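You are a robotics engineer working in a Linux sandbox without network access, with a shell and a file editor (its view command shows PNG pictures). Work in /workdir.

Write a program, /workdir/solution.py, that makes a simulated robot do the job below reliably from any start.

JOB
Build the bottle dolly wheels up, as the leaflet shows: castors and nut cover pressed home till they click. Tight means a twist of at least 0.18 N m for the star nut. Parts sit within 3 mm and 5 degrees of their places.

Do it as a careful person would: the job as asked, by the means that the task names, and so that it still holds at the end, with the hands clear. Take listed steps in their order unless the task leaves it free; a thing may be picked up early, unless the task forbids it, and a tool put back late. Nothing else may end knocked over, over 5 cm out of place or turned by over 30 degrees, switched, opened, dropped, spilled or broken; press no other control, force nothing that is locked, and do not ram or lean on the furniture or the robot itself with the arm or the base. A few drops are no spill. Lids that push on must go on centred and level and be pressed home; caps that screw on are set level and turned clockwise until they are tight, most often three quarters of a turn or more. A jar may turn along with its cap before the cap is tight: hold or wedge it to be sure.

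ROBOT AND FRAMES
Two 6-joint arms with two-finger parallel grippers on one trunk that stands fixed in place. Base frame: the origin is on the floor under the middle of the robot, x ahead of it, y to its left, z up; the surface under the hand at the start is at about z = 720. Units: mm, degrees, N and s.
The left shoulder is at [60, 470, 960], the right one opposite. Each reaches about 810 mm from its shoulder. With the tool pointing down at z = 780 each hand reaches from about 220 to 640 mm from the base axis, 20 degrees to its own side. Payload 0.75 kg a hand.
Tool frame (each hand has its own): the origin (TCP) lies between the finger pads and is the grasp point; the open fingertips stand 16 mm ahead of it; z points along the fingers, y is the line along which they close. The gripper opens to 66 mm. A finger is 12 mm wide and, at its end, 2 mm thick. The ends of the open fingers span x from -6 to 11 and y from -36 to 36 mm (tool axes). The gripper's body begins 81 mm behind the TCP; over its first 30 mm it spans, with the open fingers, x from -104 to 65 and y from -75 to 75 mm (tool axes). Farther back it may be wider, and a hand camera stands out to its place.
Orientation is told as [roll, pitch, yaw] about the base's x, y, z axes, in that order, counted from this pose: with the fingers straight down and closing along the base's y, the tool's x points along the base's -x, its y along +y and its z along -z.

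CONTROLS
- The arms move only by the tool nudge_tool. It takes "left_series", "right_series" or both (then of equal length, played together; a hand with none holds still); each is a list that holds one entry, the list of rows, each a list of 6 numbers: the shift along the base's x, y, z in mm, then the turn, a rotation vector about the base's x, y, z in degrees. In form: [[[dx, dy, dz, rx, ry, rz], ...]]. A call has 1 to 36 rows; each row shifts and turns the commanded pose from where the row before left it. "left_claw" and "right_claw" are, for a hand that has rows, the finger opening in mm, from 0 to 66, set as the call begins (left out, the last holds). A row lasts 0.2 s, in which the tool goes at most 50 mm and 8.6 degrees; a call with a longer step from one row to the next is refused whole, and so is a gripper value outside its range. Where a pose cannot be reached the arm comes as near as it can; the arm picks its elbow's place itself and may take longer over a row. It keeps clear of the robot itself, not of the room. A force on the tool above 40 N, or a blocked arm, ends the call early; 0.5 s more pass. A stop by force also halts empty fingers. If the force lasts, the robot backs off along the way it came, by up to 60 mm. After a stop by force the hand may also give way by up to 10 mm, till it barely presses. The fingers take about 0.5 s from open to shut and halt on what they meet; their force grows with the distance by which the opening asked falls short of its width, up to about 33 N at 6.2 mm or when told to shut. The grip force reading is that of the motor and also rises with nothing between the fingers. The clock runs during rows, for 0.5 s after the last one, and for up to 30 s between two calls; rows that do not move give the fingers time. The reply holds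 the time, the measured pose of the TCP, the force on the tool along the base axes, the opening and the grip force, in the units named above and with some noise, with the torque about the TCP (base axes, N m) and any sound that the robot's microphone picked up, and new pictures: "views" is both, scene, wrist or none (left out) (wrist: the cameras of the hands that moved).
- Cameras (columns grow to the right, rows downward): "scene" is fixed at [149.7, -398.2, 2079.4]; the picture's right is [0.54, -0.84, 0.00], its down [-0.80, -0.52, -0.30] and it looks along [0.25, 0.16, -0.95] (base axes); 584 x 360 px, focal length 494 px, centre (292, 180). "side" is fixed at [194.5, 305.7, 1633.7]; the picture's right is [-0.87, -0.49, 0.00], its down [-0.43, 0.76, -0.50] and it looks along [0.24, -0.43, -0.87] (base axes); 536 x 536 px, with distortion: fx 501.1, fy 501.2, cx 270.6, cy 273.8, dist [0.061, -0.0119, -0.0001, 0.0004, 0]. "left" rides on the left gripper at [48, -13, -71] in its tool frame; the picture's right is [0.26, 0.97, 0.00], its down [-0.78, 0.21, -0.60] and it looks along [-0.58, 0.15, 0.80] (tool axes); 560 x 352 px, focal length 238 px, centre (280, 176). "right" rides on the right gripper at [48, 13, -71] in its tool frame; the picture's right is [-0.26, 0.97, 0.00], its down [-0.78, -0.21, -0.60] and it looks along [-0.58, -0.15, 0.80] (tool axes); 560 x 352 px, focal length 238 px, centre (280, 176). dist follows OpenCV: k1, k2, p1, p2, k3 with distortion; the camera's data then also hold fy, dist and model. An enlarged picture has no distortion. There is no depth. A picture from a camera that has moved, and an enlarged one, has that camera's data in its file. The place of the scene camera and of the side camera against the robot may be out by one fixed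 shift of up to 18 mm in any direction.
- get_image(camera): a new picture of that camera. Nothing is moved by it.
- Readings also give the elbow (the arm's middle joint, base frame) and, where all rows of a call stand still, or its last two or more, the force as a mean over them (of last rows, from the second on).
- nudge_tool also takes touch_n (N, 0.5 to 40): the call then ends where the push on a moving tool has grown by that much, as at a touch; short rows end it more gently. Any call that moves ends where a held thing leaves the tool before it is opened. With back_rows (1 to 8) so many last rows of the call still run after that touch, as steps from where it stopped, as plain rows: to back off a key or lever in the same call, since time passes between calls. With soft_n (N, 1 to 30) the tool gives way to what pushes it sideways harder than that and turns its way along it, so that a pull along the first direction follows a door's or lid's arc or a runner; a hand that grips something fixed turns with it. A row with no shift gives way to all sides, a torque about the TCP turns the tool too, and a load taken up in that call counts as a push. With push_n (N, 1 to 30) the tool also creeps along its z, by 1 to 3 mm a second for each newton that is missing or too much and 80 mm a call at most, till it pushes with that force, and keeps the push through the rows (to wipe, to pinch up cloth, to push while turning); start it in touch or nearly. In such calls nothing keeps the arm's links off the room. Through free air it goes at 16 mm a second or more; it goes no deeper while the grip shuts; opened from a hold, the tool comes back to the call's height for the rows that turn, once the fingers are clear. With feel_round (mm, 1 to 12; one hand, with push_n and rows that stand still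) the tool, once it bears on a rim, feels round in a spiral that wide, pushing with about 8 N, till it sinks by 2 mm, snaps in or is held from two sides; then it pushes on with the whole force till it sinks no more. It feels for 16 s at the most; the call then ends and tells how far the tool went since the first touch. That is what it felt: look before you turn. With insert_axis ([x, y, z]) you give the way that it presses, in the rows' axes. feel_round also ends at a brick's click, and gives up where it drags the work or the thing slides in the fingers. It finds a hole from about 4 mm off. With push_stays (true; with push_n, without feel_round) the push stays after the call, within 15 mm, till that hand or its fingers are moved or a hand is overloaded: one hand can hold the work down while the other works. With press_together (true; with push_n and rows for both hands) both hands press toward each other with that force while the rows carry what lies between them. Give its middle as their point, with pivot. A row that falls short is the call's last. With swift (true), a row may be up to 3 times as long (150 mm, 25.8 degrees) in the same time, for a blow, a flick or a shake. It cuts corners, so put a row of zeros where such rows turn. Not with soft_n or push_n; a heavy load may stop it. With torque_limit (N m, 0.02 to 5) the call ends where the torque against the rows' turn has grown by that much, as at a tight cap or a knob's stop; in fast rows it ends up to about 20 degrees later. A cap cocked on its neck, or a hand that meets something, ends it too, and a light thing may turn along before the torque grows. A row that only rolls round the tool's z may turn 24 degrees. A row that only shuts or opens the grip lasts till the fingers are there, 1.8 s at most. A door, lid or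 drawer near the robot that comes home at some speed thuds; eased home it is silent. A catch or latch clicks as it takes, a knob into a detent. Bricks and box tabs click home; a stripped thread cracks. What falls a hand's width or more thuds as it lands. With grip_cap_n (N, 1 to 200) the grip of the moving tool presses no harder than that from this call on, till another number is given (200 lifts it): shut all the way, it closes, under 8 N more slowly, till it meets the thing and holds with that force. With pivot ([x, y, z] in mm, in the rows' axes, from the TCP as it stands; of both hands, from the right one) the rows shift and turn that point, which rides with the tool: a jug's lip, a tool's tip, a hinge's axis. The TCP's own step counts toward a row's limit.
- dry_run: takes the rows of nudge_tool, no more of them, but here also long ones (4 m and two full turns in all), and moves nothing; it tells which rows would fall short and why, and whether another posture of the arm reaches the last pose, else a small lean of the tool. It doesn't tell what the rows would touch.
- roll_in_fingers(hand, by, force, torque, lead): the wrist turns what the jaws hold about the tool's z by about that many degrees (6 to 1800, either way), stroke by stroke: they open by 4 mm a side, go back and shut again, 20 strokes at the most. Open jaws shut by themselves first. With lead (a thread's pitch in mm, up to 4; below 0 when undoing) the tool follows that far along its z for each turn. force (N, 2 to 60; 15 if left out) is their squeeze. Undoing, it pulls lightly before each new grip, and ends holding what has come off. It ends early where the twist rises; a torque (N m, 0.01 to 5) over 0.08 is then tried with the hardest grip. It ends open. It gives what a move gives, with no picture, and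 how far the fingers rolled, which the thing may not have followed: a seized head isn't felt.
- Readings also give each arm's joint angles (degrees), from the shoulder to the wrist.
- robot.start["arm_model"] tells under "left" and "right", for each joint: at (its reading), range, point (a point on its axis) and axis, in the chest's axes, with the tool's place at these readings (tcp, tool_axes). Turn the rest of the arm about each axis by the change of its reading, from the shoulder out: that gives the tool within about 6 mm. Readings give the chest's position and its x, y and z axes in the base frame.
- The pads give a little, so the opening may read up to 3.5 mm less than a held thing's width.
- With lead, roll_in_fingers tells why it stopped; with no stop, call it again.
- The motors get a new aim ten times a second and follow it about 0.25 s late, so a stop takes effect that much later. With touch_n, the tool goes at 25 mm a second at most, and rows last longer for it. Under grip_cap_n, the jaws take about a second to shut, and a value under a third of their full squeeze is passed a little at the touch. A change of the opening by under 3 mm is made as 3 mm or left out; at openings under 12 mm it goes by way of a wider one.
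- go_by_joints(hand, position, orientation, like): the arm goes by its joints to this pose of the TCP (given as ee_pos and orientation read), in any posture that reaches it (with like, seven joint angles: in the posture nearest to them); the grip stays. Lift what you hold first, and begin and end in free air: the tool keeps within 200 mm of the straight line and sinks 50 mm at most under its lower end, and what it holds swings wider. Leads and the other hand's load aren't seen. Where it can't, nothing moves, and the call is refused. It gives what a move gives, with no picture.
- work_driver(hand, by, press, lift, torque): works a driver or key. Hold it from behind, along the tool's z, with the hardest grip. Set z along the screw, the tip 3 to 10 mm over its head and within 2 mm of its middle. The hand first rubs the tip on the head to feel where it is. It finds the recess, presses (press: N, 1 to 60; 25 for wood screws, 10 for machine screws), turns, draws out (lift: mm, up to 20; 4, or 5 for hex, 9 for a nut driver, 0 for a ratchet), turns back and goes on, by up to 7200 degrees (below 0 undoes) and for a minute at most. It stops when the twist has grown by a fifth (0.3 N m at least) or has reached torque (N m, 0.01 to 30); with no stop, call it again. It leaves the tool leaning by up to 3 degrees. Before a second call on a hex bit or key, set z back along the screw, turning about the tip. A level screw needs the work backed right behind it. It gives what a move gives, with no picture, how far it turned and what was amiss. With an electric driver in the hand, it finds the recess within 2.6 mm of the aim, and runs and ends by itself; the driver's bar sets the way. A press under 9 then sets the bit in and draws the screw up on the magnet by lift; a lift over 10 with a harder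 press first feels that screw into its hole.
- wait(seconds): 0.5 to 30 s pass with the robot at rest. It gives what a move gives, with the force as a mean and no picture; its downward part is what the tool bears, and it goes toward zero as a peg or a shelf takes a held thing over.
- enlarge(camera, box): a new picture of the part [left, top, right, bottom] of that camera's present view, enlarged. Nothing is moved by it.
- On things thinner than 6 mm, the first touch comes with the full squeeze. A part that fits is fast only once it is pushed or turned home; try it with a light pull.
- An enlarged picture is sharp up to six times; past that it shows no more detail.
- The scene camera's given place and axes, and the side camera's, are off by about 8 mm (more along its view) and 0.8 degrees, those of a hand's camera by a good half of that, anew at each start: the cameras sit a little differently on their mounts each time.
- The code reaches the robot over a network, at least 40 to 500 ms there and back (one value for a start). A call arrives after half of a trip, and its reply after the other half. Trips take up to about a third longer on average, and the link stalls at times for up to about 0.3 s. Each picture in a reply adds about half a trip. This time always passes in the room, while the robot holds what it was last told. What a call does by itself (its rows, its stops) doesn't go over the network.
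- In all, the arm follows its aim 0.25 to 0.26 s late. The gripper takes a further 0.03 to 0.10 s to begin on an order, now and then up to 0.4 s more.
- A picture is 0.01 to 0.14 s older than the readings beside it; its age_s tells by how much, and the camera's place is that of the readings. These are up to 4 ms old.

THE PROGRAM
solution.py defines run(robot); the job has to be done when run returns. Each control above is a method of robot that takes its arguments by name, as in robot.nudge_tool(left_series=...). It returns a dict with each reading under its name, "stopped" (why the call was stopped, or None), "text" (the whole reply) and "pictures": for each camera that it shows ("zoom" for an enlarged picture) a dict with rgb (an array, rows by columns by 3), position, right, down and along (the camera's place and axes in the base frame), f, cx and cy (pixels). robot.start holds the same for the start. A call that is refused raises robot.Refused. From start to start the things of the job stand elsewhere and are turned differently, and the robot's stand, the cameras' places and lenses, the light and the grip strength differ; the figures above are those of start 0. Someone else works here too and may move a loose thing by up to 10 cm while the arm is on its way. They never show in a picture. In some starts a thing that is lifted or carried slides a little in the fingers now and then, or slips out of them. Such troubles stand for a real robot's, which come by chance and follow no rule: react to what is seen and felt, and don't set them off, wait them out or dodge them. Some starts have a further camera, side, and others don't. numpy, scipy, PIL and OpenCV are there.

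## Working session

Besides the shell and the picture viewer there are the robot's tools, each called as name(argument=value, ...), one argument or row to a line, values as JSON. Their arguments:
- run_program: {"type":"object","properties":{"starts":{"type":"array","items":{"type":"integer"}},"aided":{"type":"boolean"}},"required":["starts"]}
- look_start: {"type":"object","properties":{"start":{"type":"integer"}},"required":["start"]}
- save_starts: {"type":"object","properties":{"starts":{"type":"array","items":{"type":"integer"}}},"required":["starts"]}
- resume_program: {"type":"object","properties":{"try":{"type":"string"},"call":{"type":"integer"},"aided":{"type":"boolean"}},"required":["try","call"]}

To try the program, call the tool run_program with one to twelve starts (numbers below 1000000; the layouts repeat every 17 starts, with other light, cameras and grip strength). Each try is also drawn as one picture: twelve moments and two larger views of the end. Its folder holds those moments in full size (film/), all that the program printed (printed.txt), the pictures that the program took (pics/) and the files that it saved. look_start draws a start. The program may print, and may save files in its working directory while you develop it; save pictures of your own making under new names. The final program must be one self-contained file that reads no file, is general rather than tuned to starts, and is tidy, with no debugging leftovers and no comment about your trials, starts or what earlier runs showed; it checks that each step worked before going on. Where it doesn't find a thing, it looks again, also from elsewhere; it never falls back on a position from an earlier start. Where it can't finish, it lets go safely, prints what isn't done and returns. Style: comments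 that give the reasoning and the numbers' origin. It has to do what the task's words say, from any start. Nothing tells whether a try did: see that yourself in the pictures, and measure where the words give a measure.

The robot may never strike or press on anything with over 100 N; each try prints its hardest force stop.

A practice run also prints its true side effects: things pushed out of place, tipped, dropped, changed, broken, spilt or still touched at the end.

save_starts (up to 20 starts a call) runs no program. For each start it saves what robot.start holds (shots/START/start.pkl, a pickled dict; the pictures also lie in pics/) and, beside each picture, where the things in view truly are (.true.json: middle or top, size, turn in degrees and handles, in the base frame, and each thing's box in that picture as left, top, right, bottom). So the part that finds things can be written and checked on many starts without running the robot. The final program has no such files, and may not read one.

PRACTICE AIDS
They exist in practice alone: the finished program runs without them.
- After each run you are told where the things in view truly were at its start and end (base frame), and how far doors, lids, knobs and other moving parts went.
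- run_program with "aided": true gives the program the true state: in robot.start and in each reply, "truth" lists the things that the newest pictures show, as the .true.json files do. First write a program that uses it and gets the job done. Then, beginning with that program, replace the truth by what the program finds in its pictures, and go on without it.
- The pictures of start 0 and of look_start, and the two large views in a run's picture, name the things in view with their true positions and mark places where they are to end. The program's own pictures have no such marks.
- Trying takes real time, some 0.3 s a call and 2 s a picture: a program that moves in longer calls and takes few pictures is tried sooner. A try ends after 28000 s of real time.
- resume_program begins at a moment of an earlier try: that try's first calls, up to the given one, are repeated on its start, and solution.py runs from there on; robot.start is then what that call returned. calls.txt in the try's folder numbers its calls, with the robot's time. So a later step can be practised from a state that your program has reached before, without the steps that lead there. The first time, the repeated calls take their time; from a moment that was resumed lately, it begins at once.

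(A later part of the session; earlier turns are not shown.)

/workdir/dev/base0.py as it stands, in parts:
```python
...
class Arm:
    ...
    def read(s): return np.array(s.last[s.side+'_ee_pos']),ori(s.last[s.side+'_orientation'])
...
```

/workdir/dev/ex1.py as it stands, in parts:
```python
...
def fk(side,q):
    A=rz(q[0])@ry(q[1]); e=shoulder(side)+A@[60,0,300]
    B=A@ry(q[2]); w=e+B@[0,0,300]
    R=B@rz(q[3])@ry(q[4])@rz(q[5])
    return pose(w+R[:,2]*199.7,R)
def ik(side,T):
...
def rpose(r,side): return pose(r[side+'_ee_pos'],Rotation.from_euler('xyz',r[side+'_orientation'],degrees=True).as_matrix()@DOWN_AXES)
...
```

View /workdir/view/b.png

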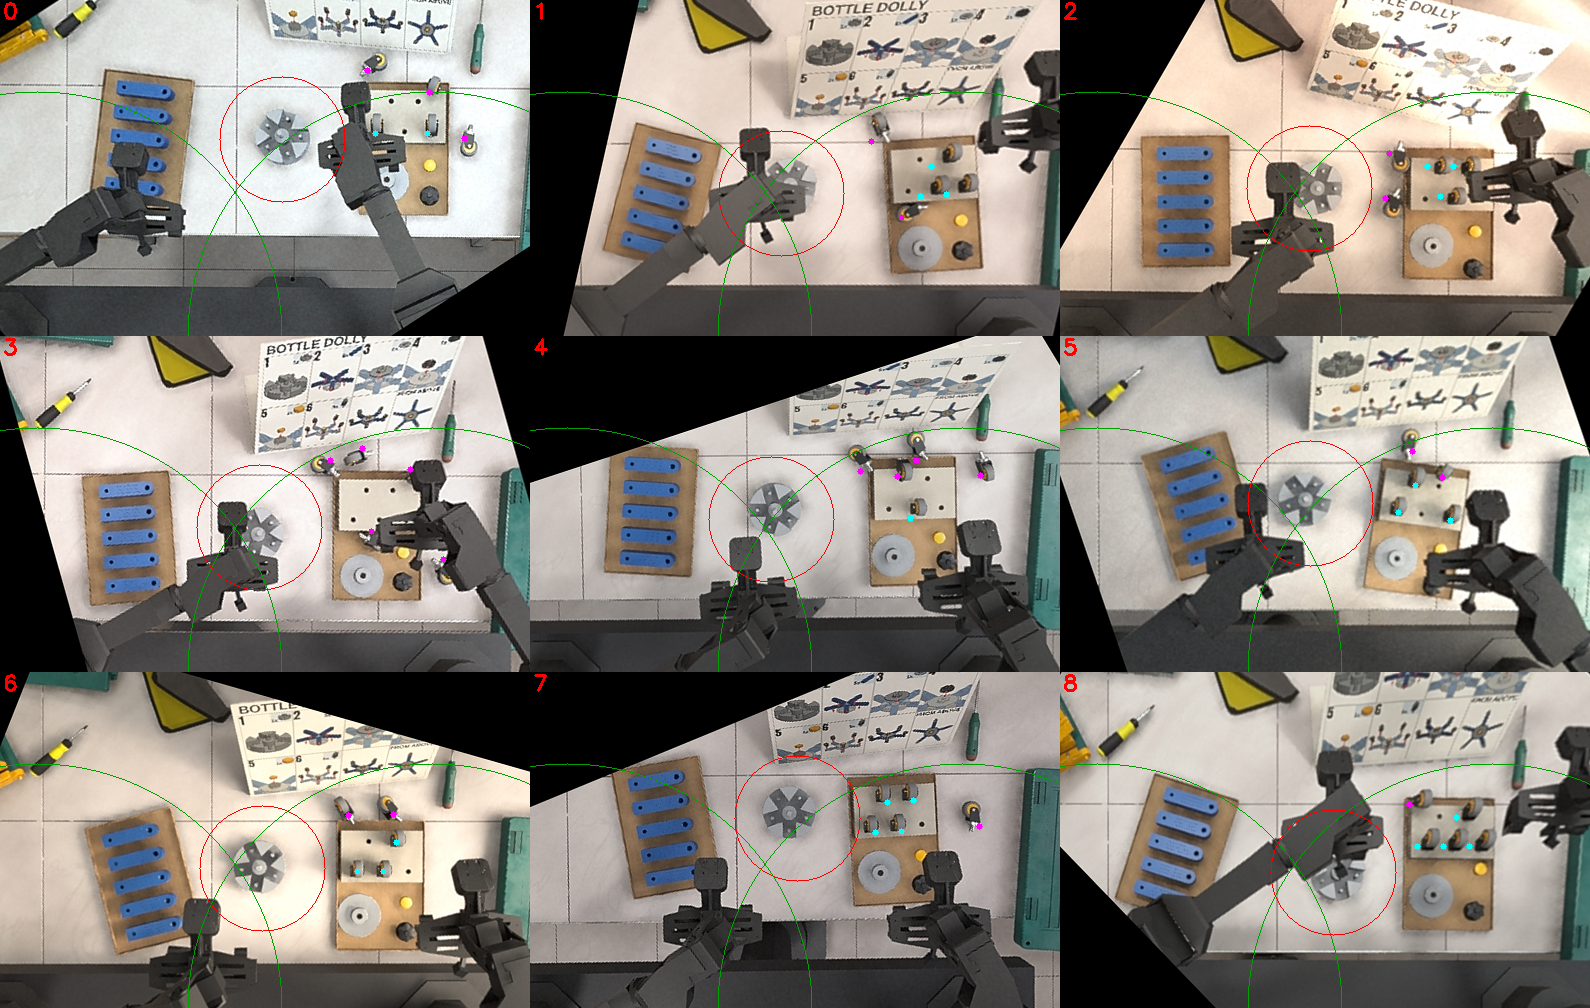

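View /workdir/view/a.png

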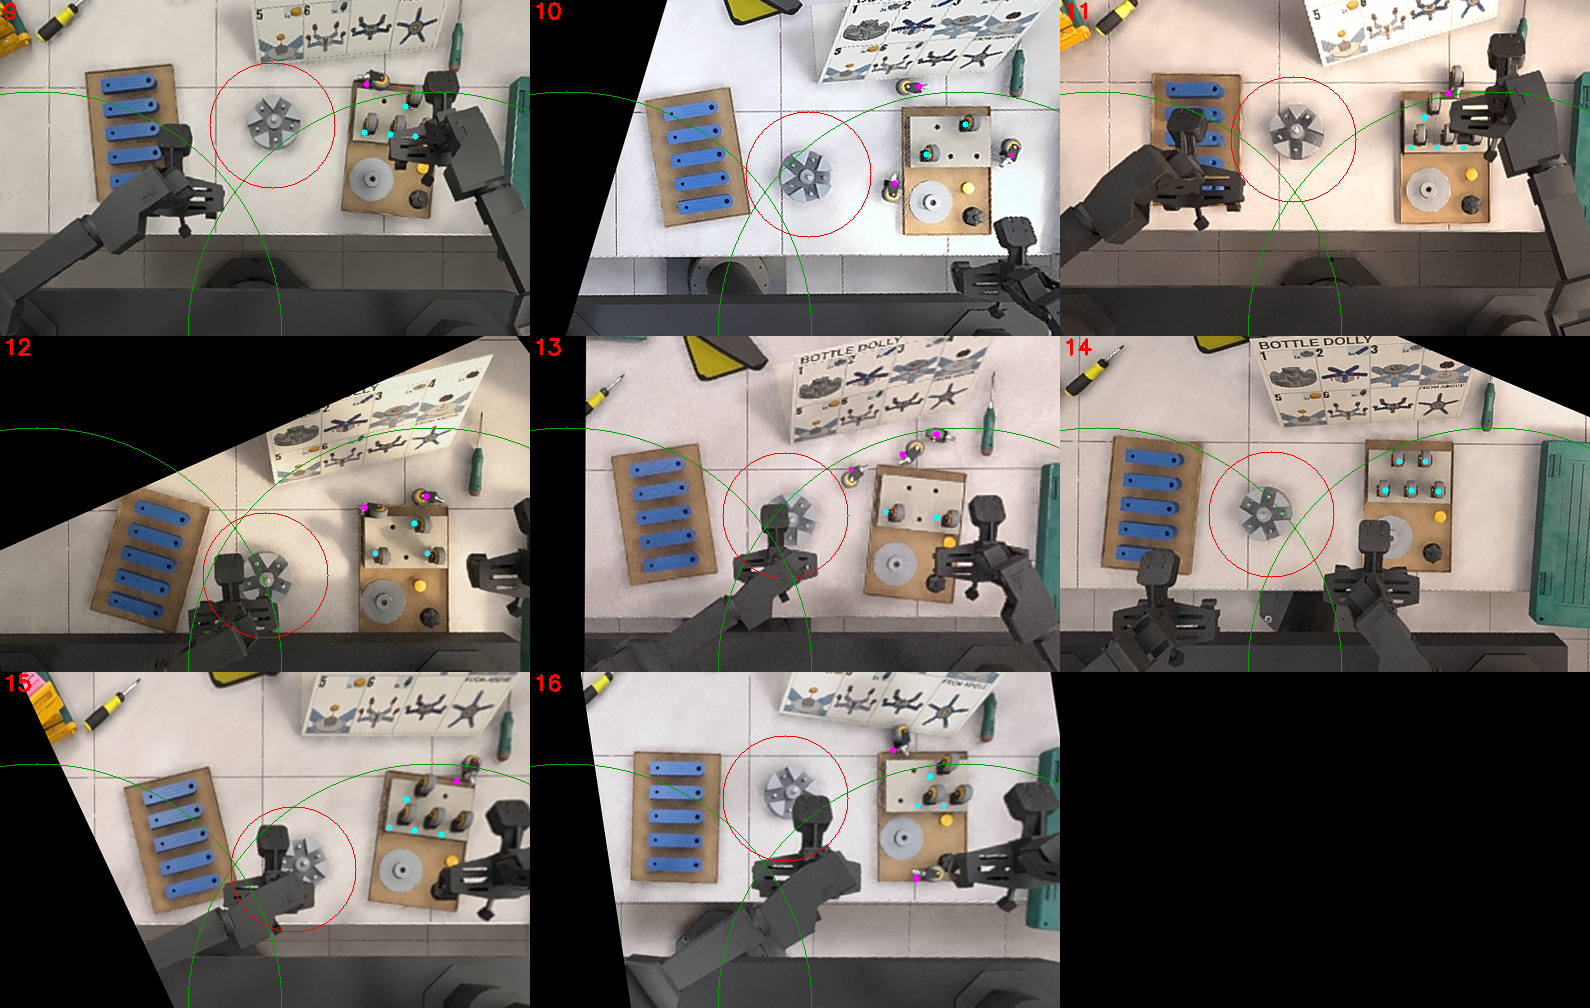

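```bash
cd /workdir; python - <<'E'
exec(open('src/a_geom.py').read()); exec(open('dev/ex1.py').read())
M=pickle.load(open('runs/008_start7/mov.pkl','rb'))
np.set_printoptions(linewidth=200,suppress=True,precision=2)
R=[m for m in M if m['side']=='right']
i0=[i for i,m in enumerate(R) if m['still']==3][0]
print(R[i0]['r'].keys())
q0=R[i0]['qs'][-1]; T0=fk('right',q0)
for m in R[i0:i0+26*3+1]:
    T=rpose(m['r'],'right'); q=ik('right',T); Tc=fk('right',m['qs'][-1])
    print('%.1f'%m['r']['t'],m['qs'][-1]-q0,q-q0,Tc[:3,3]-T0[:3,3],T[:3,3]-T0[:3,3],m['r']['right_wrist_force'])
E
```

```text
dict_keys(['stopped', 't', 'left_ee_pos', 'left_orientation', 'left_wrist_force', 'left_mean force', 'left_moment', 'left_grip_width', 'left_gripper_force', 'left_joint angles', 'left_elbow', 'right_ee_pos', 'right_orientation', 'right_wrist_force', 'right_mean force', 'right_moment', 'right_grip_width', 'right_gripper_force', 'right_joint angles', 'right_elbow', "right joints allow a turn about the tool's z of", 'chest position', 'chest axes'])
142.1 [0. 0. 0. 0. 0. 0.] [ 0.24  0.51  1.23 -0.   -0.23  0.32] [0. 0. 0.] [ -7.2  -3.8 -11. ] [-3.8, -2.5, 0.7]
142.9 [0.15 0.   0.   0.   0.   0.  ] [ 0.24  0.53  1.18 -0.   -0.21  0.32] [-0.97  1.02  0.  ] [ -7.1  -3.7 -11. ] [-2.3, -2.8, 1.1]
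143.9 [0.3 0.  0.  0.  0.  0. ] [ 0.25  0.56  1.11 -0.07 -0.17  0.08] [-1.94  2.04  0.  ] [ -6.9  -3.6 -10.9] [-3.0, -3.1, 1.6]
144.6 [0.45 0.   0.   0.   0.   0.  ] [ 0.25  0.56  1.13 -0.06 -0.28  0.08] [-2.92  3.05  0.  ] [ -6.7  -3.4 -10.9] [-2.3, -2.7, 2.0]
145.4 [0.6 0.  0.  0.  0.  0. ] [ 0.31  0.58  1.09 -0.05 -0.26  0.03] [-3.9   4.06  0.  ] [ -7.   -2.9 -10.9] [-3.0, -2.4, 1.5]
146.2 [0.75 0.   0.   0.   0.   0.  ] [ 0.4   0.54  1.16 -0.04 -0.5   0.02] [-4.88  5.07  0.  ] [ -7.3  -1.9 -10.8] [-1.9, -2.1, 1.2]
146.9 [0.9 0.  0.  0.  0.  0. ] [ 0.65  0.58  1.1  -0.19 -0.49  0.16] [-5.86  6.08  0.  ] [ -8.5  -0.4 -10.9] [-1.9, -1.0, -0.2]
147.7 [1.05 0.   0.   0.   0.   0.  ] [ 0.74  0.55  1.13 -0.22 -0.29  0.27] [-6.85  7.08  0.  ] [ -9.6  -0.4 -10.9] [-3.2, -2.9, 0.1]
148.5 [1.2 0.  0.  0.  0.  0. ] [ 0.87  0.6   1.   -0.1   0.1   0.22] [-7.83  8.09  0.  ] [-11.1   0.2 -10.9] [-3.4, -4.2, 1.3]
149.3 [1.35 0.   0.   0.   0.   0.  ] [ 1.04  0.66  0.92 -0.23  0.11  0.28] [-8.83  9.09  0.  ] [-11.8   1.3 -11.1] [-3.0, -4.1, 0.1]
150.0 [1.2 0.  0.  0.  0.  0. ] [ 1.1   0.62  0.99 -0.21 -0.02  0.23] [-7.83  8.09  0.  ] [-12.1   1.8 -11. ] [-2.0, -2.6, 0.3]
150.8 [1.05 0.   0.   0.   0.   0.  ] [ 1.1   0.62  0.99 -0.21 -0.02  0.23] [-6.85  7.08  0.  ] [-12.1   1.8 -11. ] [-4.3, -3.2, -0.2]
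151.6 [0.9 0.  0.  0.  0.  0. ] [ 1.08  0.65  0.94 -0.19  0.    0.09] [-5.86  6.08  0.  ] [-11.9   1.8 -11. ] [-2.8, -2.4, 1.1]
152.4 [0.75 0.   0.   0.   0.   0.  ] [ 1.08  0.61  1.03 -0.18 -0.15  0.09] [-4.88  5.07  0.  ] [-11.9   1.9 -11. ] [-2.5, -2.9, 1.2]
153.1 [0.6 0.  0.  0.  0.  0. ] [ 1.09  0.64  0.97 -0.34 -0.12  0.3 ] [-3.9   4.06  0.  ] [-11.5   1.8 -11. ] [-3.1, -2.7, 0.9]
153.9 [0.45 0.   0.   0.   0.   0.  ] [ 0.93  0.68  0.91 -0.35 -0.2   0.35] [-2.92  3.05  0.  ] [-10.1   1.1 -11. ] [-2.1, -2.0, 1.2]
154.7 [0.3 0.  0.  0.  0.  0. ] [ 0.81  0.62  0.97 -0.34 -0.1   0.32] [-1.94  2.04  0.  ] [ -9.7  -0.1 -10.8] [-3.7, -3.2, 0.4]
155.4 [0.15 0.   0.   0.   0.   0.  ] [ 0.64  0.67  0.86 -0.32 -0.24  0.24] [-0.97  1.02  0.  ] [ -7.9  -0.5 -10.6] [-1.5, -1.3, 0.2]
156.2 [0. 0. 0. 0. 0. 0.] [ 0.44  0.67  0.91 -0.32 -0.28  0.24] [0. 0. 0.] [ -6.7  -1.9 -10.8] [-2.8, -2.2, 1.5]
157.0 [-0.15  0.    0.    0.    0.    0.  ] [ 0.26  0.67  0.88 -0.34  0.04  0.27] [ 0.97 -1.02  0.  ] [ -6.2  -3.8 -10.9] [-3.1, -2.5, 0.7]
157.8 [-0.3  0.   0.   0.   0.   0. ] [ 0.13  0.66  0.9  -0.34  0.24  0.23] [ 1.93 -2.05  0.  ] [ -5.9  -5.2 -11. ] [-5.6, -4.4, 0.9]
158.5 [-0.45  0.    0.    0.    0.    0.  ] [-0.01  0.69  0.81 -0.33  0.29  0.2 ] [ 2.89 -3.07  0.  ] [ -4.9  -5.9 -10.9] [-4.0, -3.7, 1.2]
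159.3 [-0.6  0.   0.   0.   0.   0. ] [-0.29  0.62  0.91  0.08 -0.02 -0.05] [ 3.85 -4.1   0.  ] [ -3.3  -6.6 -10.5] [-3.1, -2.8, 1.7]
160.3 [-0.45  0.    0.    0.    0.    0.  ] [-0.29  0.66  0.82 -0.06  0.02  0.04] [ 2.89 -3.07  0.  ] [ -2.9  -6.6 -10.5] [-2.0, -1.2, -0.4]
161.1 [-0.3  0.   0.   0.   0.   0. ] [-0.32  0.67  0.79 -0.05 -0.05  0.  ] [ 1.93 -2.05  0.  ] [ -2.4  -6.5 -10.3] [-1.5, -1.5, 0.5]
161.8 [-0.15  0.    0.    0.    0.    0.  ] [-0.29  0.69  0.74 -0.18 -0.03  0.12] [ 0.97 -1.02  0.  ] [ -2.2  -6.5 -10.3] [-0.3, -0.7, -0.2]
162.6 [0. 0. 0. 0. 0. 0.] [-0.29  0.71  0.69 -0.21 -0.01  0.24] [0. 0. 0.] [ -2.1  -6.4 -10.3] [-2.0, -2.1, 0.5]
163.4 [0.   0.15 0.   0.   0.   0.  ] [-0.28  0.72  0.77 -0.04 -0.39  0.03] [-0.27 -0.25 -1.41] [ -1.8  -5.5 -10.5] [-1.0, 0.1, 0.7]
164.1 [0.  0.3 0.  0.  0.  0. ] [-0.28  0.73  0.77 -0.04 -0.4   0.03] [-0.54 -0.51 -2.81] [ -1.8  -5.5 -10.6] [-0.7, -0.2, 1.4]
164.9 [0.   0.45 0.   0.   0.   0.  ] [-0.28  0.72  0.84 -0.03 -0.66  0.04] [-0.81 -0.77 -4.22] [ -1.5  -5.1 -10.7] [-0.1, -0.4, 1.8]
165.7 [0.  0.6 0.  0.  0.  0. ] [-0.28  0.95  0.74 -0.16 -0.29  0.02] [-1.09 -1.03 -5.62] [ -2.2  -6.2 -12.5] [-0.5, -0.9, 1.3]
166.4 [0.   0.75 0.   0.   0.   0.  ] [-0.28  0.97  0.74 -0.15 -0.51  0.02] [-1.37 -1.29 -7.02] [ -1.7  -5.7 -12.6] [0.7, 0.5, 1.8]
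167.2 [0.  0.9 0.  0.  0.  0. ] [-0.24  0.97  0.92 -0.16 -0.8   0.05] [-1.65 -1.56 -8.43] [ -2.   -5.6 -13.4] [1.1, 0.3, 1.7]
168.0 [0.   1.05 0.   0.   0.   0.  ] [-0.22  1.39  0.98 -0.21 -0.17  0.1 ] [-1.93 -1.82 -9.83] [ -4.7  -8.  -17.9] [-1.7, -1.5, 1.4]
168.8 [0.  1.2 0.  0.  0.  0. ] [-0.23  1.55  0.94 -0.21 -0.29  0.09] [ -2.22  -2.09 -11.23] [ -4.5  -7.9 -19.1] [-2.2, -1.4, 1.3]
169.6 [0.   1.35 0.   0.   0.   0.  ] [-0.23  1.55  0.93 -0.2  -0.49  0.09] [ -2.51  -2.37 -12.63] [ -4.   -7.4 -19. ] [-0.3, 0.1, 2.5]
170.3 [0.  1.2 0.  0.  0.  0. ] [-0.21  1.62  0.9  -0.21 -0.33  0.11] [ -2.22  -2.09 -11.23] [ -4.5  -7.7 -19.6] [-1.5, -2.4, 1.5]
171.1 [0.   1.05 0.   0.   0.   0.  ] [-0.2   1.61  0.93 -0.22 -0.25  0.13] [-1.93 -1.82 -9.83] [ -4.9  -7.9 -19.7] [-2.2, -1.8, 0.3]
171.9 [0.  0.9 0.  0.  0.  0. ] [-0.2   1.56  1.01 -0.25 -0.07  0.25] [-1.65 -1.56 -8.43] [ -5.5  -8.6 -19.7] [-1.9, -2.6, 1.3]
172.6 [0.   0.75 0.   0.   0.   0.  ] [-0.2   1.59  0.96 -0.25 -0.05  0.25] [-1.37 -1.29 -7.02] [ -5.4  -8.5 -19.7] [-1.6, -1.3, -0.2]
173.4 [0.  0.6 0.  0.  0.  0. ] [-0.19  1.61  0.86 -0.09 -0.07  0.06] [-1.09 -1.03 -5.62] [ -5.3  -7.7 -19.4] [0.3, 0.0, -0.6]
174.2 [0.   0.45 0.   0.   0.   0.  ] [-0.17  1.62  0.83 -0.06 -0.25 -0.04] [-0.81 -0.77 -4.22] [ -4.9  -7.  -19.2] [0.5, -0.4, 0.0]
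174.9 [0.  0.3 0.  0.  0.  0. ] [-0.21  1.61  0.86  0.06  0.03 -0.16] [-0.54 -0.51 -2.81] [ -5.7  -7.8 -19.5] [-1.7, -2.1, 0.2]
175.7 [0.   0.15 0.   0.   0.   0.  ] [-0.16  1.56  0.93 -0.05 -0.69 -0.04] [-0.27 -0.25 -1.41] [ -4.2  -6.2 -18.9] [2.2, 2.2, -0.8]
176.5 [0. 0. 0. 0. 0. 0.] [-0.15  1.56  0.88 -0.05 -0.55 -0.03] [0. 0. 0.] [ -4.4  -6.3 -18.8] [2.5, 1.7, -1.9]
177.3 [ 0.   -0.15  0.    0.    0.    0.  ] [-0.13  1.52  0.89 -0.05 -0.2  -0.11] [0.27 0.25 1.41] [ -5.3  -6.9 -18.6] [-0.1, 1.0, -1.4]
178.0 [ 0.  -0.3  0.   0.   0.   0. ] [-0.13  1.53  0.82 -0.06  0.05 -0.1 ] [0.53 0.5  2.82] [ -5.7  -7.2 -18.5] [1.7, 0.1, -1.6]
178.8 [ 0.   -0.45  0.    0.    0.    0.  ] [-0.13  1.35  0.77 -0.16 -0.42 -0.04] [0.79 0.74 4.23] [ -3.7  -5.8 -16.3] [4.0, 4.7, -2.5]
179.6 [ 0.  -0.6  0.   0.   0.   0. ] [-0.14  1.29  0.83 -0.16 -0.52 -0.04] [1.04 0.99 5.64] [ -3.6  -5.7 -16. ] [3.0, 3.0, -2.5]
180.3 [ 0.   -0.45  0.    0.    0.    0.  ] [-0.14  1.28  0.83 -0.16 -0.51 -0.04] [0.79 0.74 4.23] [ -3.6  -5.7 -15.9] [3.3, 2.6, -1.4]
181.2 [ 0.  -0.3  0.   0.   0.   0. ] [-0.14  1.26  0.85 -0.15 -0.61 -0.05] [0.53 0.5  2.82] [ -3.4  -5.5 -15.8] [3.6, 2.1, -2.4]
182.0 [ 0.   -0.15  0.    0.    0.    0.  ] [-0.13  1.23  0.83 -0.31 -0.07  0.06] [0.27 0.25 1.41] [ -4.4  -6.9 -15.8] [0.8, 0.3, -1.0]
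182.8 [0. 0. 0. 0. 0. 0.] [-0.11  1.19  0.92 -0.3  -0.32  0.08] [0. 0. 0.] [ -4.2  -6.5 -15.7] [1.0, 0.3, 0.4]
183.5 [0.   0.   0.15 0.   0.   0.  ] [-0.13  1.22  0.84 -0.29 -0.57  0.05] [-0.65 -0.61 -0.8 ] [ -3.2  -5.7 -15.4] [3.2, 2.2, -0.6]
184.3 [0.  0.  0.3 0.  0.  0. ] [-0.13  1.17  0.95 -0.18 -0.13 -0.02] [-1.29 -1.22 -1.59] [ -4.9  -6.9 -15.8] [-0.5, 0.3, -0.1]
185.1 [0.   0.   0.45 0.   0.   0.  ] [-0.12  1.2   0.88 -0.18 -0.08 -0.01] [-1.94 -1.83 -2.38] [ -4.8  -6.7 -15.7] [2.5, 2.0, -0.5]
185.8 [0.  0.  0.6 0.  0.  0. ] [-0.08  1.21  0.98 -0.31 -0.39  0.11] [-2.59 -2.45 -3.18] [ -4.5  -6.4 -16.1] [3.5, 4.1, -0.3]
186.6 [0.   0.   0.75 0.   0.   0.  ] [-0.12  1.24  0.99 -0.18 -0.24 -0.02] [-3.24 -3.06 -3.96] [ -5.   -6.9 -16.6] [2.4, 1.1, -0.6]
187.4 [0.  0.  0.9 0.  0.  0. ] [-0.11  1.23  1.07 -0.18 -0.3  -0.01] [-3.9  -3.68 -4.75] [ -5.2  -7.  -16.8] [2.8, 3.4, -0.7]
188.2 [0.   0.   1.05 0.   0.   0.  ] [-0.11  1.22  1.23 -0.19 -0.26 -0.  ] [-4.55 -4.3  -5.53] [ -6.   -7.8 -17.6] [2.6, 2.4, -0.6]
188.9 [0.  0.  1.2 0.  0.  0. ] [-0.1   1.25  1.35 -0.2  -0.21  0.02] [-5.21 -4.92 -6.31] [ -6.8  -8.4 -18.5] [2.0, 1.4, -1.0]
189.7 [0.   0.   1.35 0.   0.   0.  ] [-0.08  1.22  1.75 -0.21 -0.37  0.04] [-5.86 -5.54 -7.09] [ -8.2  -9.5 -20.1] [3.2, 3.1, -1.1]
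190.5 [0.  0.  1.2 0.  0.  0. ] [-0.08  1.2   1.79 -0.21 -0.4   0.04] [-5.21 -4.92 -6.31] [ -8.3  -9.6 -20.2] [2.6, 1.5, -0.3]
191.2 [0.   0.   1.05 0.   0.   0.  ] [-0.09  1.24  1.71 -0.22 -0.05  0.04] [-4.55 -4.3  -5.53] [ -8.8 -10.2 -20.3] [-0.6, -1.3, -0.8]
192.1 [0.  0.  0.9 0.  0.  0. ] [-0.07  1.2   1.78 -0.23  0.02  0.06] [-3.9  -3.68 -4.75] [ -9.3 -10.5 -20.3] [-1.3, -1.4, -0.8]
192.9 [0.   0.   0.75 0.   0.   0.  ] [-0.1   1.23  1.73  0.03 -0.15 -0.03] [-3.24 -3.06 -3.96] [ -9.   -9.6 -20.2] [-1.8, -2.6, -0.5]
193.7 [0.  0.  0.6 0.  0.  0. ] [-0.1   1.16  1.53  0.03  0.12 -0.03] [-2.59 -2.45 -3.18] [ -8.6  -9.3 -18.7] [-2.8, -2.2, -0.6]
194.4 [0.   0.   0.45 0.   0.   0.  ] [-0.06  1.18  1.31 -0.09 -0.29  0.09] [-1.94 -1.83 -2.38] [ -6.7  -7.4 -17.6] [1.6, 1.7, -1.1]
195.2 [0.  0.  0.3 0.  0.  0. ] [-0.08  1.15  1.28 -0.1   0.06  0.08] [-1.29 -1.22 -1.59] [ -7.3  -8.2 -17.4] [-2.1, -3.1, -0.4]
196.0 [0.   0.   0.15 0.   0.   0.  ] [-0.07  1.15  1.1  -0.1   0.24  0.09] [-0.65 -0.61 -0.8 ] [ -7.   -7.8 -16.6] [-2.6, -3.1, -0.5]
196.8 [0. 0. 0. 0. 0. 0.] [-0.03  1.16  0.97 -0.21 -0.34  0.19] [0. 0. 0.] [ -5.   -5.9 -15.7] [0.2, 0.1, -0.4]
197.5 [ 0.    0.   -0.15  0.    0.    0.  ] [-0.02  1.17  0.95 -0.21 -0.32  0.2 ] [0.64 0.61 0.8 ] [ -5.   -5.8 -15.6] [0.2, -1.6, -0.7]
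198.3 [ 0.   0.  -0.3  0.   0.   0. ] [-0.03  1.15  0.68 -0.22  0.07  0.2 ] [1.29 1.22 1.6 ] [ -4.7  -5.6 -14.3] [-2.4, -3.2, -0.7]
199.1 [ 0.    0.   -0.45  0.    0.    0.  ] [-0.01  1.13  0.49 -0.22  0.18  0.22] [1.93 1.82 2.41] [ -4.2  -4.9 -13.2] [-2.9, -3.1, -0.8]
199.9 [ 0.   0.  -0.6  0.   0.   0. ] [-0.03  1.12  0.43 -0.19 -0.45  0.19] [2.57 2.42 3.21] [ -2.3  -3.2 -12.4] [0.6, 1.1, 0.0]
200.6 [ 0.    0.   -0.45  0.    0.    0.  ] [-0.05  1.14  0.39 -0.19 -0.13  0.17] [1.93 1.82 2.41] [ -2.8  -4.  -12.6] [-0.6, -1.3, -0.3]
201.4 [ 0.   0.  -0.3  0.   0.   0. ] [-0.01  1.17  0.32 -0.33 -0.2   0.3 ] [1.29 1.22 1.6 ] [ -2.4  -3.6 -12.5] [1.3, 0.6, 0.0]
202.2 [ 0.    0.   -0.15  0.    0.    0.  ] [-0.01  1.13  0.62 -0.32 -0.66  0.29] [0.64 0.61 0.8 ] [ -2.5  -3.7 -13.4] [4.0, 2.4, -1.0]
202.9 [0. 0. 0. 0. 0. 0.] [-0.02  1.1   0.66 -0.21 -0.16  0.2 ] [0. 0. 0.] [ -4.   -4.8 -13.6] [-0.4, -0.1, 0.0]
```

```bash
cd /workdir; python - <<'E'
exec(open('src/a_geom.py').read()); exec(open('dev/ex1.py').read())
M=pickle.load(open('runs/008_start7/mov.pkl','rb'))
np.set_printoptions(linewidth=200,suppress=True,precision=2)
R=[m for m in M if m['side']=='right']
i0=[i for i,m in enumerate(R) if m['still']==3][0]
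for m in R[i0+26:i0+26+14]+R[i0+26*4:i0+26*4+26]:
    r=m['r']; print('%.1f'%r['t'],m['qs'][-1],r['right_joint angles'],r['right_ee_pos'],r['right_orientation'],r['right_wrist_force'],r['right_moment'],'L',r['left_ee_pos'])
E
cat src/a_geom.py dev/ex1.py > solution.py; cat >> solution.py <<'E'
def run(robot):
    def show(tag,r): print(tag,'%.1f'%r['t'],r['right_joint angles'],r['right_ee_pos'],r['right_orientation'],r['right_wrist_force'],file=f)
    f=open('out.txt','w')
    show('go',robot.go_by_joints(hand='right',position=[400,-200,900],orientation=[0,0,30]))
    for k in range(5): show('wait',robot.wait(seconds=0.5))
    for k in range(6): show('zero',robot.nudge_tool(right_series=[[[0]*6]]))
    for k in range(8): show('tiny',robot.nudge_tool(right_series=[[[0.01,0,0,0,0,0]]]))
    for k in range(4): show('wait',robot.wait(seconds=0.5))
    for k in range(8): show('tiny+still',robot.nudge_tool(right_series=[[[0.01,0,0,0,0,0]]+[[0]*6]*5]))
    for k in range(8): show('x0.5',robot.nudge_tool(right_series=[[[0.5,0,0,0,0,0]]]))
    for k in range(8): show('x0.5+still',robot.nudge_tool(right_series=[[[0.5,0,0,0,0,0]]+[[0]*6]*4]))
    for k in range(5): show('go',robot.go_by_joints(hand='right',position=[400,-200,900],orientation=[0,0,30]))
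    for k in range(6):
        robot.nudge_tool(right_series=[[[0,0,20,0,0,0]]])
        show('updown',robot.nudge_tool(right_series=[[[0,0,-5,0,0,0]]*4]))
        show('  wait',robot.wait(seconds=0.5))
    f.close()
E
```

```text
162.6 [43.37 38.17 80.38  0.45 49.45 -1.89] [43.1, 39.0, 0.0, 81.0, 0.3, 49.4, -1.7] [447.9, -106.4, 809.7] [-0.1, -10.6, 44.6] [-2.0, -2.1, 0.5] [0.0, 0.04, 0.03] L [297.9, 479.9, 996.1]
163.4 [43.37 38.32 80.38  0.45 49.45 -1.89] [43.1, 39.0, 0.0, 81.0, 0.4, 49.1, -1.8] [448.2, -105.5, 809.5] [0.0, -10.9, 44.7] [-1.0, 0.1, 0.7] [-0.01, -0.01, -0.03] L [297.9, 479.9, 996.1]
164.1 [43.37 38.47 80.38  0.45 49.45 -1.89] [43.1, 39.0, 0.0, 81.0, 0.4, 49.1, -1.8] [448.2, -105.5, 809.4] [0.0, -10.9, 44.7] [-0.7, -0.2, 1.4] [-0.06, 0.02, -0.01] L [297.9, 479.9, 996.1]
164.9 [43.37 38.62 80.38  0.45 49.45 -1.89] [43.1, 39.0, 0.0, 81.0, 0.4, 48.9, -1.8] [448.5, -105.1, 809.3] [0.0, -11.1, 44.7] [-0.1, -0.4, 1.8] [0.04, 0.01, -0.03] L [297.9, 479.9, 996.1]
165.7 [43.37 38.77 80.38  0.45 49.45 -1.89] [43.1, 39.2, 0.0, 81.0, 0.3, 49.2, -1.8] [447.8, -106.2, 807.5] [-0.1, -10.6, 44.8] [-0.5, -0.9, 1.3] [0.02, 0.07, -0.03] L [297.9, 479.9, 996.1]
166.4 [43.37 38.92 80.38  0.45 49.45 -1.89] [43.1, 39.2, 0.0, 81.0, 0.3, 48.9, -1.8] [448.3, -105.7, 807.4] [-0.1, -10.8, 44.8] [0.7, 0.5, 1.8] [-0.03, 0.08, -0.03] L [297.9, 479.9, 996.1]
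167.2 [43.37 39.07 80.38  0.45 49.45 -1.89] [43.1, 39.2, 0.0, 81.2, 0.2, 48.7, -1.8] [448.0, -105.6, 806.6] [-0.1, -10.9, 44.8] [1.1, 0.3, 1.7] [-0.02, 0.05, -0.05] L [297.9, 479.9, 996.1]
168.0 [43.37 39.22 80.38  0.45 49.45 -1.89] [43.1, 39.7, 0.0, 81.2, 0.3, 49.4, -1.9] [445.3, -108.0, 802.1] [-0.1, -9.8, 44.8] [-1.7, -1.5, 1.4] [0.0, -0.04, -0.01] L [297.9, 479.9, 996.1]
168.8 [43.37 39.37 80.38  0.45 49.45 -1.89] [43.1, 39.8, 0.0, 81.2, 0.3, 49.2, -1.9] [445.5, -107.9, 800.9] [-0.1, -9.8, 44.8] [-2.2, -1.4, 1.3] [-0.05, 0.05, -0.01] L [297.9, 479.9, 996.1]
169.6 [43.37 39.52 80.38  0.45 49.45 -1.89] [43.1, 39.8, 0.0, 81.2, 0.3, 49.0, -1.9] [446.0, -107.4, 801.0] [-0.1, -10.0, 44.8] [-0.3, 0.1, 2.5] [-0.06, 0.04, -0.03] L [297.9, 479.9, 996.1]
170.3 [43.37 39.37 80.38  0.45 49.45 -1.89] [43.2, 39.8, 0.0, 81.2, 0.3, 49.2, -1.9] [445.5, -107.7, 800.4] [-0.1, -9.8, 44.8] [-1.5, -2.4, 1.5] [0.02, -0.02, -0.04] L [297.9, 479.9, 996.1]
171.1 [43.37 39.22 80.38  0.45 49.45 -1.89] [43.2, 39.9, 0.0, 81.2, 0.3, 49.3, -1.9] [445.1, -107.9, 800.3] [-0.1, -9.7, 44.8] [-2.2, -1.8, 0.3] [0.01, -0.03, -0.05] L [297.9, 479.9, 996.1]
171.9 [43.37 39.07 80.38  0.45 49.45 -1.89] [43.2, 39.9, 0.0, 81.2, 0.2, 49.5, -1.7] [444.5, -108.6, 800.3] [-0.1, -9.5, 44.7] [-1.9, -2.6, 1.3] [0.01, 0.06, 0.01] L [297.9, 479.9, 996.1]
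172.6 [43.37 38.92 80.38  0.45 49.45 -1.89] [43.2, 39.9, 0.0, 81.2, 0.2, 49.5, -1.7] [444.6, -108.5, 800.3] [-0.1, -9.5, 44.7] [-1.6, -1.3, -0.2] [0.0, 0.03, 0.05] L [297.9, 479.9, 996.1]
223.1 [43.37 38.17 80.38  0.45 49.45 -1.89] [43.4, 39.3, 0.0, 81.0, -0.1, 49.1, -1.8] [446.7, -104.8, 806.5] [-0.4, -10.6, 45.2] [1.7, 0.7, -0.3] [-0.01, -0.04, 0.08] L [297.9, 479.9, 996.1]
223.9 [43.37 38.17 80.38  0.45 49.6  -1.89] [43.4, 39.3, 0.0, 81.0, -0.1, 49.1, -1.8] [446.7, -104.8, 806.5] [-0.4, -10.6, 45.2] [1.5, 0.9, -0.5] [0.0, -0.03, 0.03] L [297.9, 479.9, 996.1]
224.7 [43.37 38.17 80.38  0.45 49.75 -1.89] [43.4, 39.3, 0.0, 81.0, 0.0, 49.6, -1.8] [445.3, -106.1, 806.0] [-0.4, -10.1, 45.2] [-0.4, -0.8, -0.5] [0.0, -0.02, 0.01] L [297.9, 479.9, 996.1]
225.5 [43.37 38.17 80.38  0.45 49.9  -1.89] [43.4, 39.3, 0.0, 81.0, 0.0, 49.6, -1.8] [445.2, -106.1, 806.0] [-0.4, -10.0, 45.2] [-0.2, 0.0, -0.1] [0.01, -0.06, 0.01] L [297.9, 479.9, 996.1]
226.2 [43.37 38.17 80.38  0.45 50.05 -1.89] [43.4, 39.3, 0.0, 81.0, 0.0, 49.6, -1.8] [445.3, -106.0, 806.0] [-0.4, -10.1, 45.2] [2.2, 2.6, 0.0] [-0.06, 0.01, 0.02] L [297.9, 479.9, 996.1]
227.1 [43.37 38.17 80.38  0.45 50.2  -1.89] [43.4, 39.3, 0.0, 81.0, 0.6, 49.9, -2.0] [443.3, -105.6, 806.1] [0.2, -9.8, 45.0] [0.8, 0.1, 0.2] [0.04, -0.05, -0.03] L [297.9, 479.9, 996.1]
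227.9 [43.37 38.17 80.38  0.45 50.35 -1.89] [43.4, 39.3, 0.0, 81.0, 0.5, 49.9, -2.0] [443.5, -105.8, 806.1] [0.1, -9.8, 45.1] [2.2, 1.3, 0.0] [0.01, 0.04, -0.03] L [297.9, 479.9, 996.1]
228.7 [43.37 38.17 80.38  0.45 50.5  -1.89] [43.4, 39.3, 0.0, 81.1, 0.5, 50.5, -2.1] [441.9, -107.2, 805.6] [0.1, -9.2, 45.1] [-1.2, -1.3, 1.3] [0.01, -0.02, 0.0] L [297.9, 479.9, 996.1]
229.5 [43.37 38.17 80.38  0.45 50.65 -1.89] [43.4, 39.3, 0.0, 81.0, 0.5, 50.5, -2.1] [441.9, -107.2, 805.6] [0.1, -9.2, 45.1] [0.0, -0.5, 0.3] [-0.05, 0.0, -0.02] L [297.9, 479.9, 996.1]
230.3 [43.37 38.17 80.38  0.45 50.8  -1.89] [43.4, 39.3, 0.0, 81.0, 0.5, 50.6, -2.0] [442.0, -107.3, 805.6] [0.1, -9.1, 45.1] [-1.2, 0.6, 0.8] [0.05, 0.0, -0.02] L [297.9, 479.9, 996.1]
231.1 [43.37 38.17 80.38  0.45 50.65 -1.89] [43.4, 39.3, 0.0, 81.0, 0.5, 50.6, -2.0] [442.0, -107.3, 805.7] [0.1, -9.1, 45.1] [-0.7, -1.4, -1.0] [0.06, 0.0, 0.02] L [297.9, 479.9, 996.1]
231.9 [43.37 38.17 80.38  0.45 50.5  -1.89] [43.4, 39.3, 0.0, 81.0, 0.5, 50.7, -2.1] [441.6, -107.7, 805.6] [0.1, -9.0, 45.1] [-2.6, -2.0, -0.3] [0.02, -0.03, -0.05] L [297.9, 479.9, 996.1]
232.6 [43.37 38.17 80.38  0.45 50.35 -1.89] [43.4, 39.3, 0.0, 81.0, 0.2, 50.5, -2.0] [442.5, -107.6, 805.9] [-0.1, -9.2, 45.3] [-1.1, -1.1, 0.9] [-0.05, 0.06, 0.0] L [297.9, 479.9, 996.1]
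233.4 [43.37 38.17 80.38  0.45 50.2  -1.89] [43.4, 39.3, 0.0, 81.0, 0.2, 50.5, -2.0] [442.5, -107.5, 806.0] [-0.1, -9.2, 45.3] [-1.8, -0.7, 0.1] [-0.02, 0.05, 0.05] L [297.9, 479.9, 996.1]
234.2 [43.37 38.17 80.38  0.45 50.05 -1.89] [43.4, 39.3, 0.0, 81.0, 0.4, 50.1, -2.0] [443.6, -106.2, 806.2] [0.0, -9.7, 45.2] [-0.7, -0.6, 0.0] [-0.06, 0.05, 0.01] L [297.9, 479.9, 996.1]
234.9 [43.37 38.17 80.38  0.45 49.9  -1.89] [43.4, 39.3, 0.0, 81.0, 0.4, 50.1, -2.0] [443.6, -106.2, 806.2] [0.0, -9.7, 45.2] [-2.0, -2.0, 0.5] [-0.01, -0.02, 0.0] L [297.9, 479.9, 996.1]
235.7 [43.37 38.17 80.38  0.45 49.75 -1.89] [43.4, 39.3, 0.0, 81.0, 0.4, 50.1, -2.0] [443.7, -106.1, 806.3] [0.0, -9.7, 45.2] [-1.8, -1.2, -0.5] [-0.01, -0.01, -0.01] L [297.9, 479.9, 996.1]
236.6 [43.37 38.17 80.38  0.45 49.6  -1.89] [43.4, 39.3, 0.0, 81.0, 0.5, 49.5, -2.1] [444.6, -104.3, 806.5] [0.1, -10.3, 45.1] [-0.6, -0.5, 0.3] [-0.07, 0.05, -0.06] L [297.9, 479.9, 996.1]
237.4 [43.37 38.17 80.38  0.45 49.45 -1.89] [43.4, 39.3, 0.0, 81.0, 0.5, 49.7, -2.1] [444.3, -104.8, 806.5] [0.1, -10.1, 45.1] [-3.5, -2.0, -0.9] [0.06, -0.01, -0.01] L [297.9, 479.9, 996.1]
238.2 [43.37 38.17 80.38  0.45 49.3  -1.89] [43.4, 39.3, 0.0, 80.9, 0.2, 49.4, -2.0] [445.7, -104.7, 806.8] [-0.2, -10.4, 45.3] [-1.6, -1.1, -0.9] [-0.03, 0.08, 0.02] L [297.9, 479.9, 996.1]
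238.9 [43.37 38.17 80.38  0.45 49.15 -1.89] [43.4, 39.3, 0.0, 80.9, 0.2, 49.4, -2.0] [445.8, -104.7, 806.9] [-0.2, -10.4, 45.3] [-2.1, -1.9, 0.2] [0.01, 0.05, 0.08] L [297.9, 479.9, 996.1]
239.7 [43.37 38.17 80.38  0.45 49.   -1.89] [43.4, 39.3, 0.0, 80.9, 0.3, 49.0, -2.0] [446.3, -103.5, 807.1] [-0.1, -10.8, 45.2] [1.4, 1.2, 0.1] [-0.06, 0.01, -0.05] L [297.9, 479.9, 996.1]
240.4 [43.37 38.17 80.38  0.45 48.85 -1.89] [43.4, 39.3, 0.0, 80.9, 0.4, 48.7, -2.0] [447.0, -102.8, 807.3] [0.0, -11.1, 45.2] [2.5, 2.2, 0.1] [-0.06, 0.02, -0.04] L [297.9, 479.9, 996.1]
241.2 [43.37 38.17 80.38  0.45 49.   -1.89] [43.4, 39.3, 0.0, 80.9, 0.4, 48.7, -2.0] [446.9, -102.9, 807.3] [0.0, -11.1, 45.2] [2.0, 2.6, 0.0] [-0.04, 0.04, -0.03] L [297.9, 479.9, 996.1]
242.0 [43.37 38.17 80.38  0.45 49.15 -1.89] [43.4, 39.3, 0.0, 81.0, 0.4, 48.7, -2.0] [446.9, -102.9, 807.2] [0.0, -11.1, 45.2] [1.3, 1.6, 0.0] [-0.06, 0.03, -0.04] L [297.9, 479.9, 996.1]
242.8 [43.37 38.17 80.38  0.45 49.3  -1.89] [43.4, 39.3, 0.0, 81.0, 0.4, 49.3, -2.1] [445.5, -104.0, 806.8] [0.0, -10.5, 45.2] [-1.0, -1.1, -0.1] [-0.04, -0.02, 0.0] L [297.9, 479.9, 996.1]
```

run_program(
  starts=[7],
  aided=true,
)

```text
start 7: the program ran to its end; ended at 78 s after 71 calls; force stops 0; side effects: none; picture: runs/009_start7/film.png
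truly, at the start (base frame, mm): dolly hub middle [511.0, -76.0, 745.0], turned -126.0 degrees; dolly arm middle [368.0, 194.0, 736.0], turned -80.0 degrees; dolly arm middle [423.0, 204.0, 736.0], turned -80.0 degrees; dolly arm middle [479.0, 213.0, 736.0], turned -80.0 degrees; dolly arm middle [534.0, 222.0, 736.0], turned -80.0 degrees; dolly arm middle [589.0, 232.0, 736.0], turned -80.0 degrees; clamp plate middle [367.0, -290.0, 731.0], turned -87.0 degrees; star nut middle [336.0, -392.0, 734.0], turned -87.0 degrees; nut cover middle [406.0, -388.0, 729.0], turned -87.0 degrees; castor middle [478.0, -263.0, 755.0], turned 3.0 degrees; castor middle [481.0, -325.0, 755.0], turned 3.0 degrees; castor middle [491.0, -511.0, 734.0], turned 79.0 degrees; castor middle [550.0, -291.0, 755.0], turned 3.0 degrees; castor middle [553.0, -353.0, 755.0], turned 3.0 degrees; first castor wheel middle [486.0, -263.0, 778.0], turned to 0.0 degrees (shut 0.0, open 360.0); second castor wheel middle [489.0, -325.0, 778.0], turned to -0.0 degrees (shut 0.0, open 360.0)
truly, at the end (base frame, mm): dolly hub middle [511.0, -76.0, 745.0], turned -126.0 degrees; dolly arm middle [368.0, 194.0, 736.0], turned -80.0 degrees; dolly arm middle [423.0, 204.0, 736.0], turned -80.0 degrees; dolly arm middle [479.0, 213.0, 736.0], turned -80.0 degrees; dolly arm middle [534.0, 222.0, 736.0], turned -80.0 degrees; dolly arm middle [589.0, 232.0, 736.0], turned -80.0 degrees; clamp plate middle [367.0, -290.0, 731.0], turned -87.0 degrees; star nut middle [336.0, -392.0, 734.0], turned -87.0 degrees; nut cover middle [406.0, -388.0, 729.0], turned -87.0 degrees; castor middle [478.0, -263.0, 755.0], turned 3.0 degrees; castor middle [481.0, -325.0, 755.0], turned 3.0 degrees; castor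 middle [491.0, -511.0, 734.0], turned 79.0 degrees; castor middle [550.0, -291.0, 755.0], turned 3.0 degrees; castor middle [553.0, -353.0, 755.0], turned 3.0 degrees; first castor wheel middle [486.0, -263.0, 778.0], turned to 0.0 degrees (shut 0.0, open 360.0); second castor wheel middle [489.0, -325.0, 778.0], turned to -0.0 degrees (shut 0.0, open 360.0)
truly, parts that move: first castor wheel turns from 0 (shut) to 360 (open) degrees: 0 at the start, 0 to 0 on the way, 0 at the end; second castor wheel turns from 0 (shut) to 360 (open) degrees: -0 at the start, -0 to -0 on the way, -0 at the end
```

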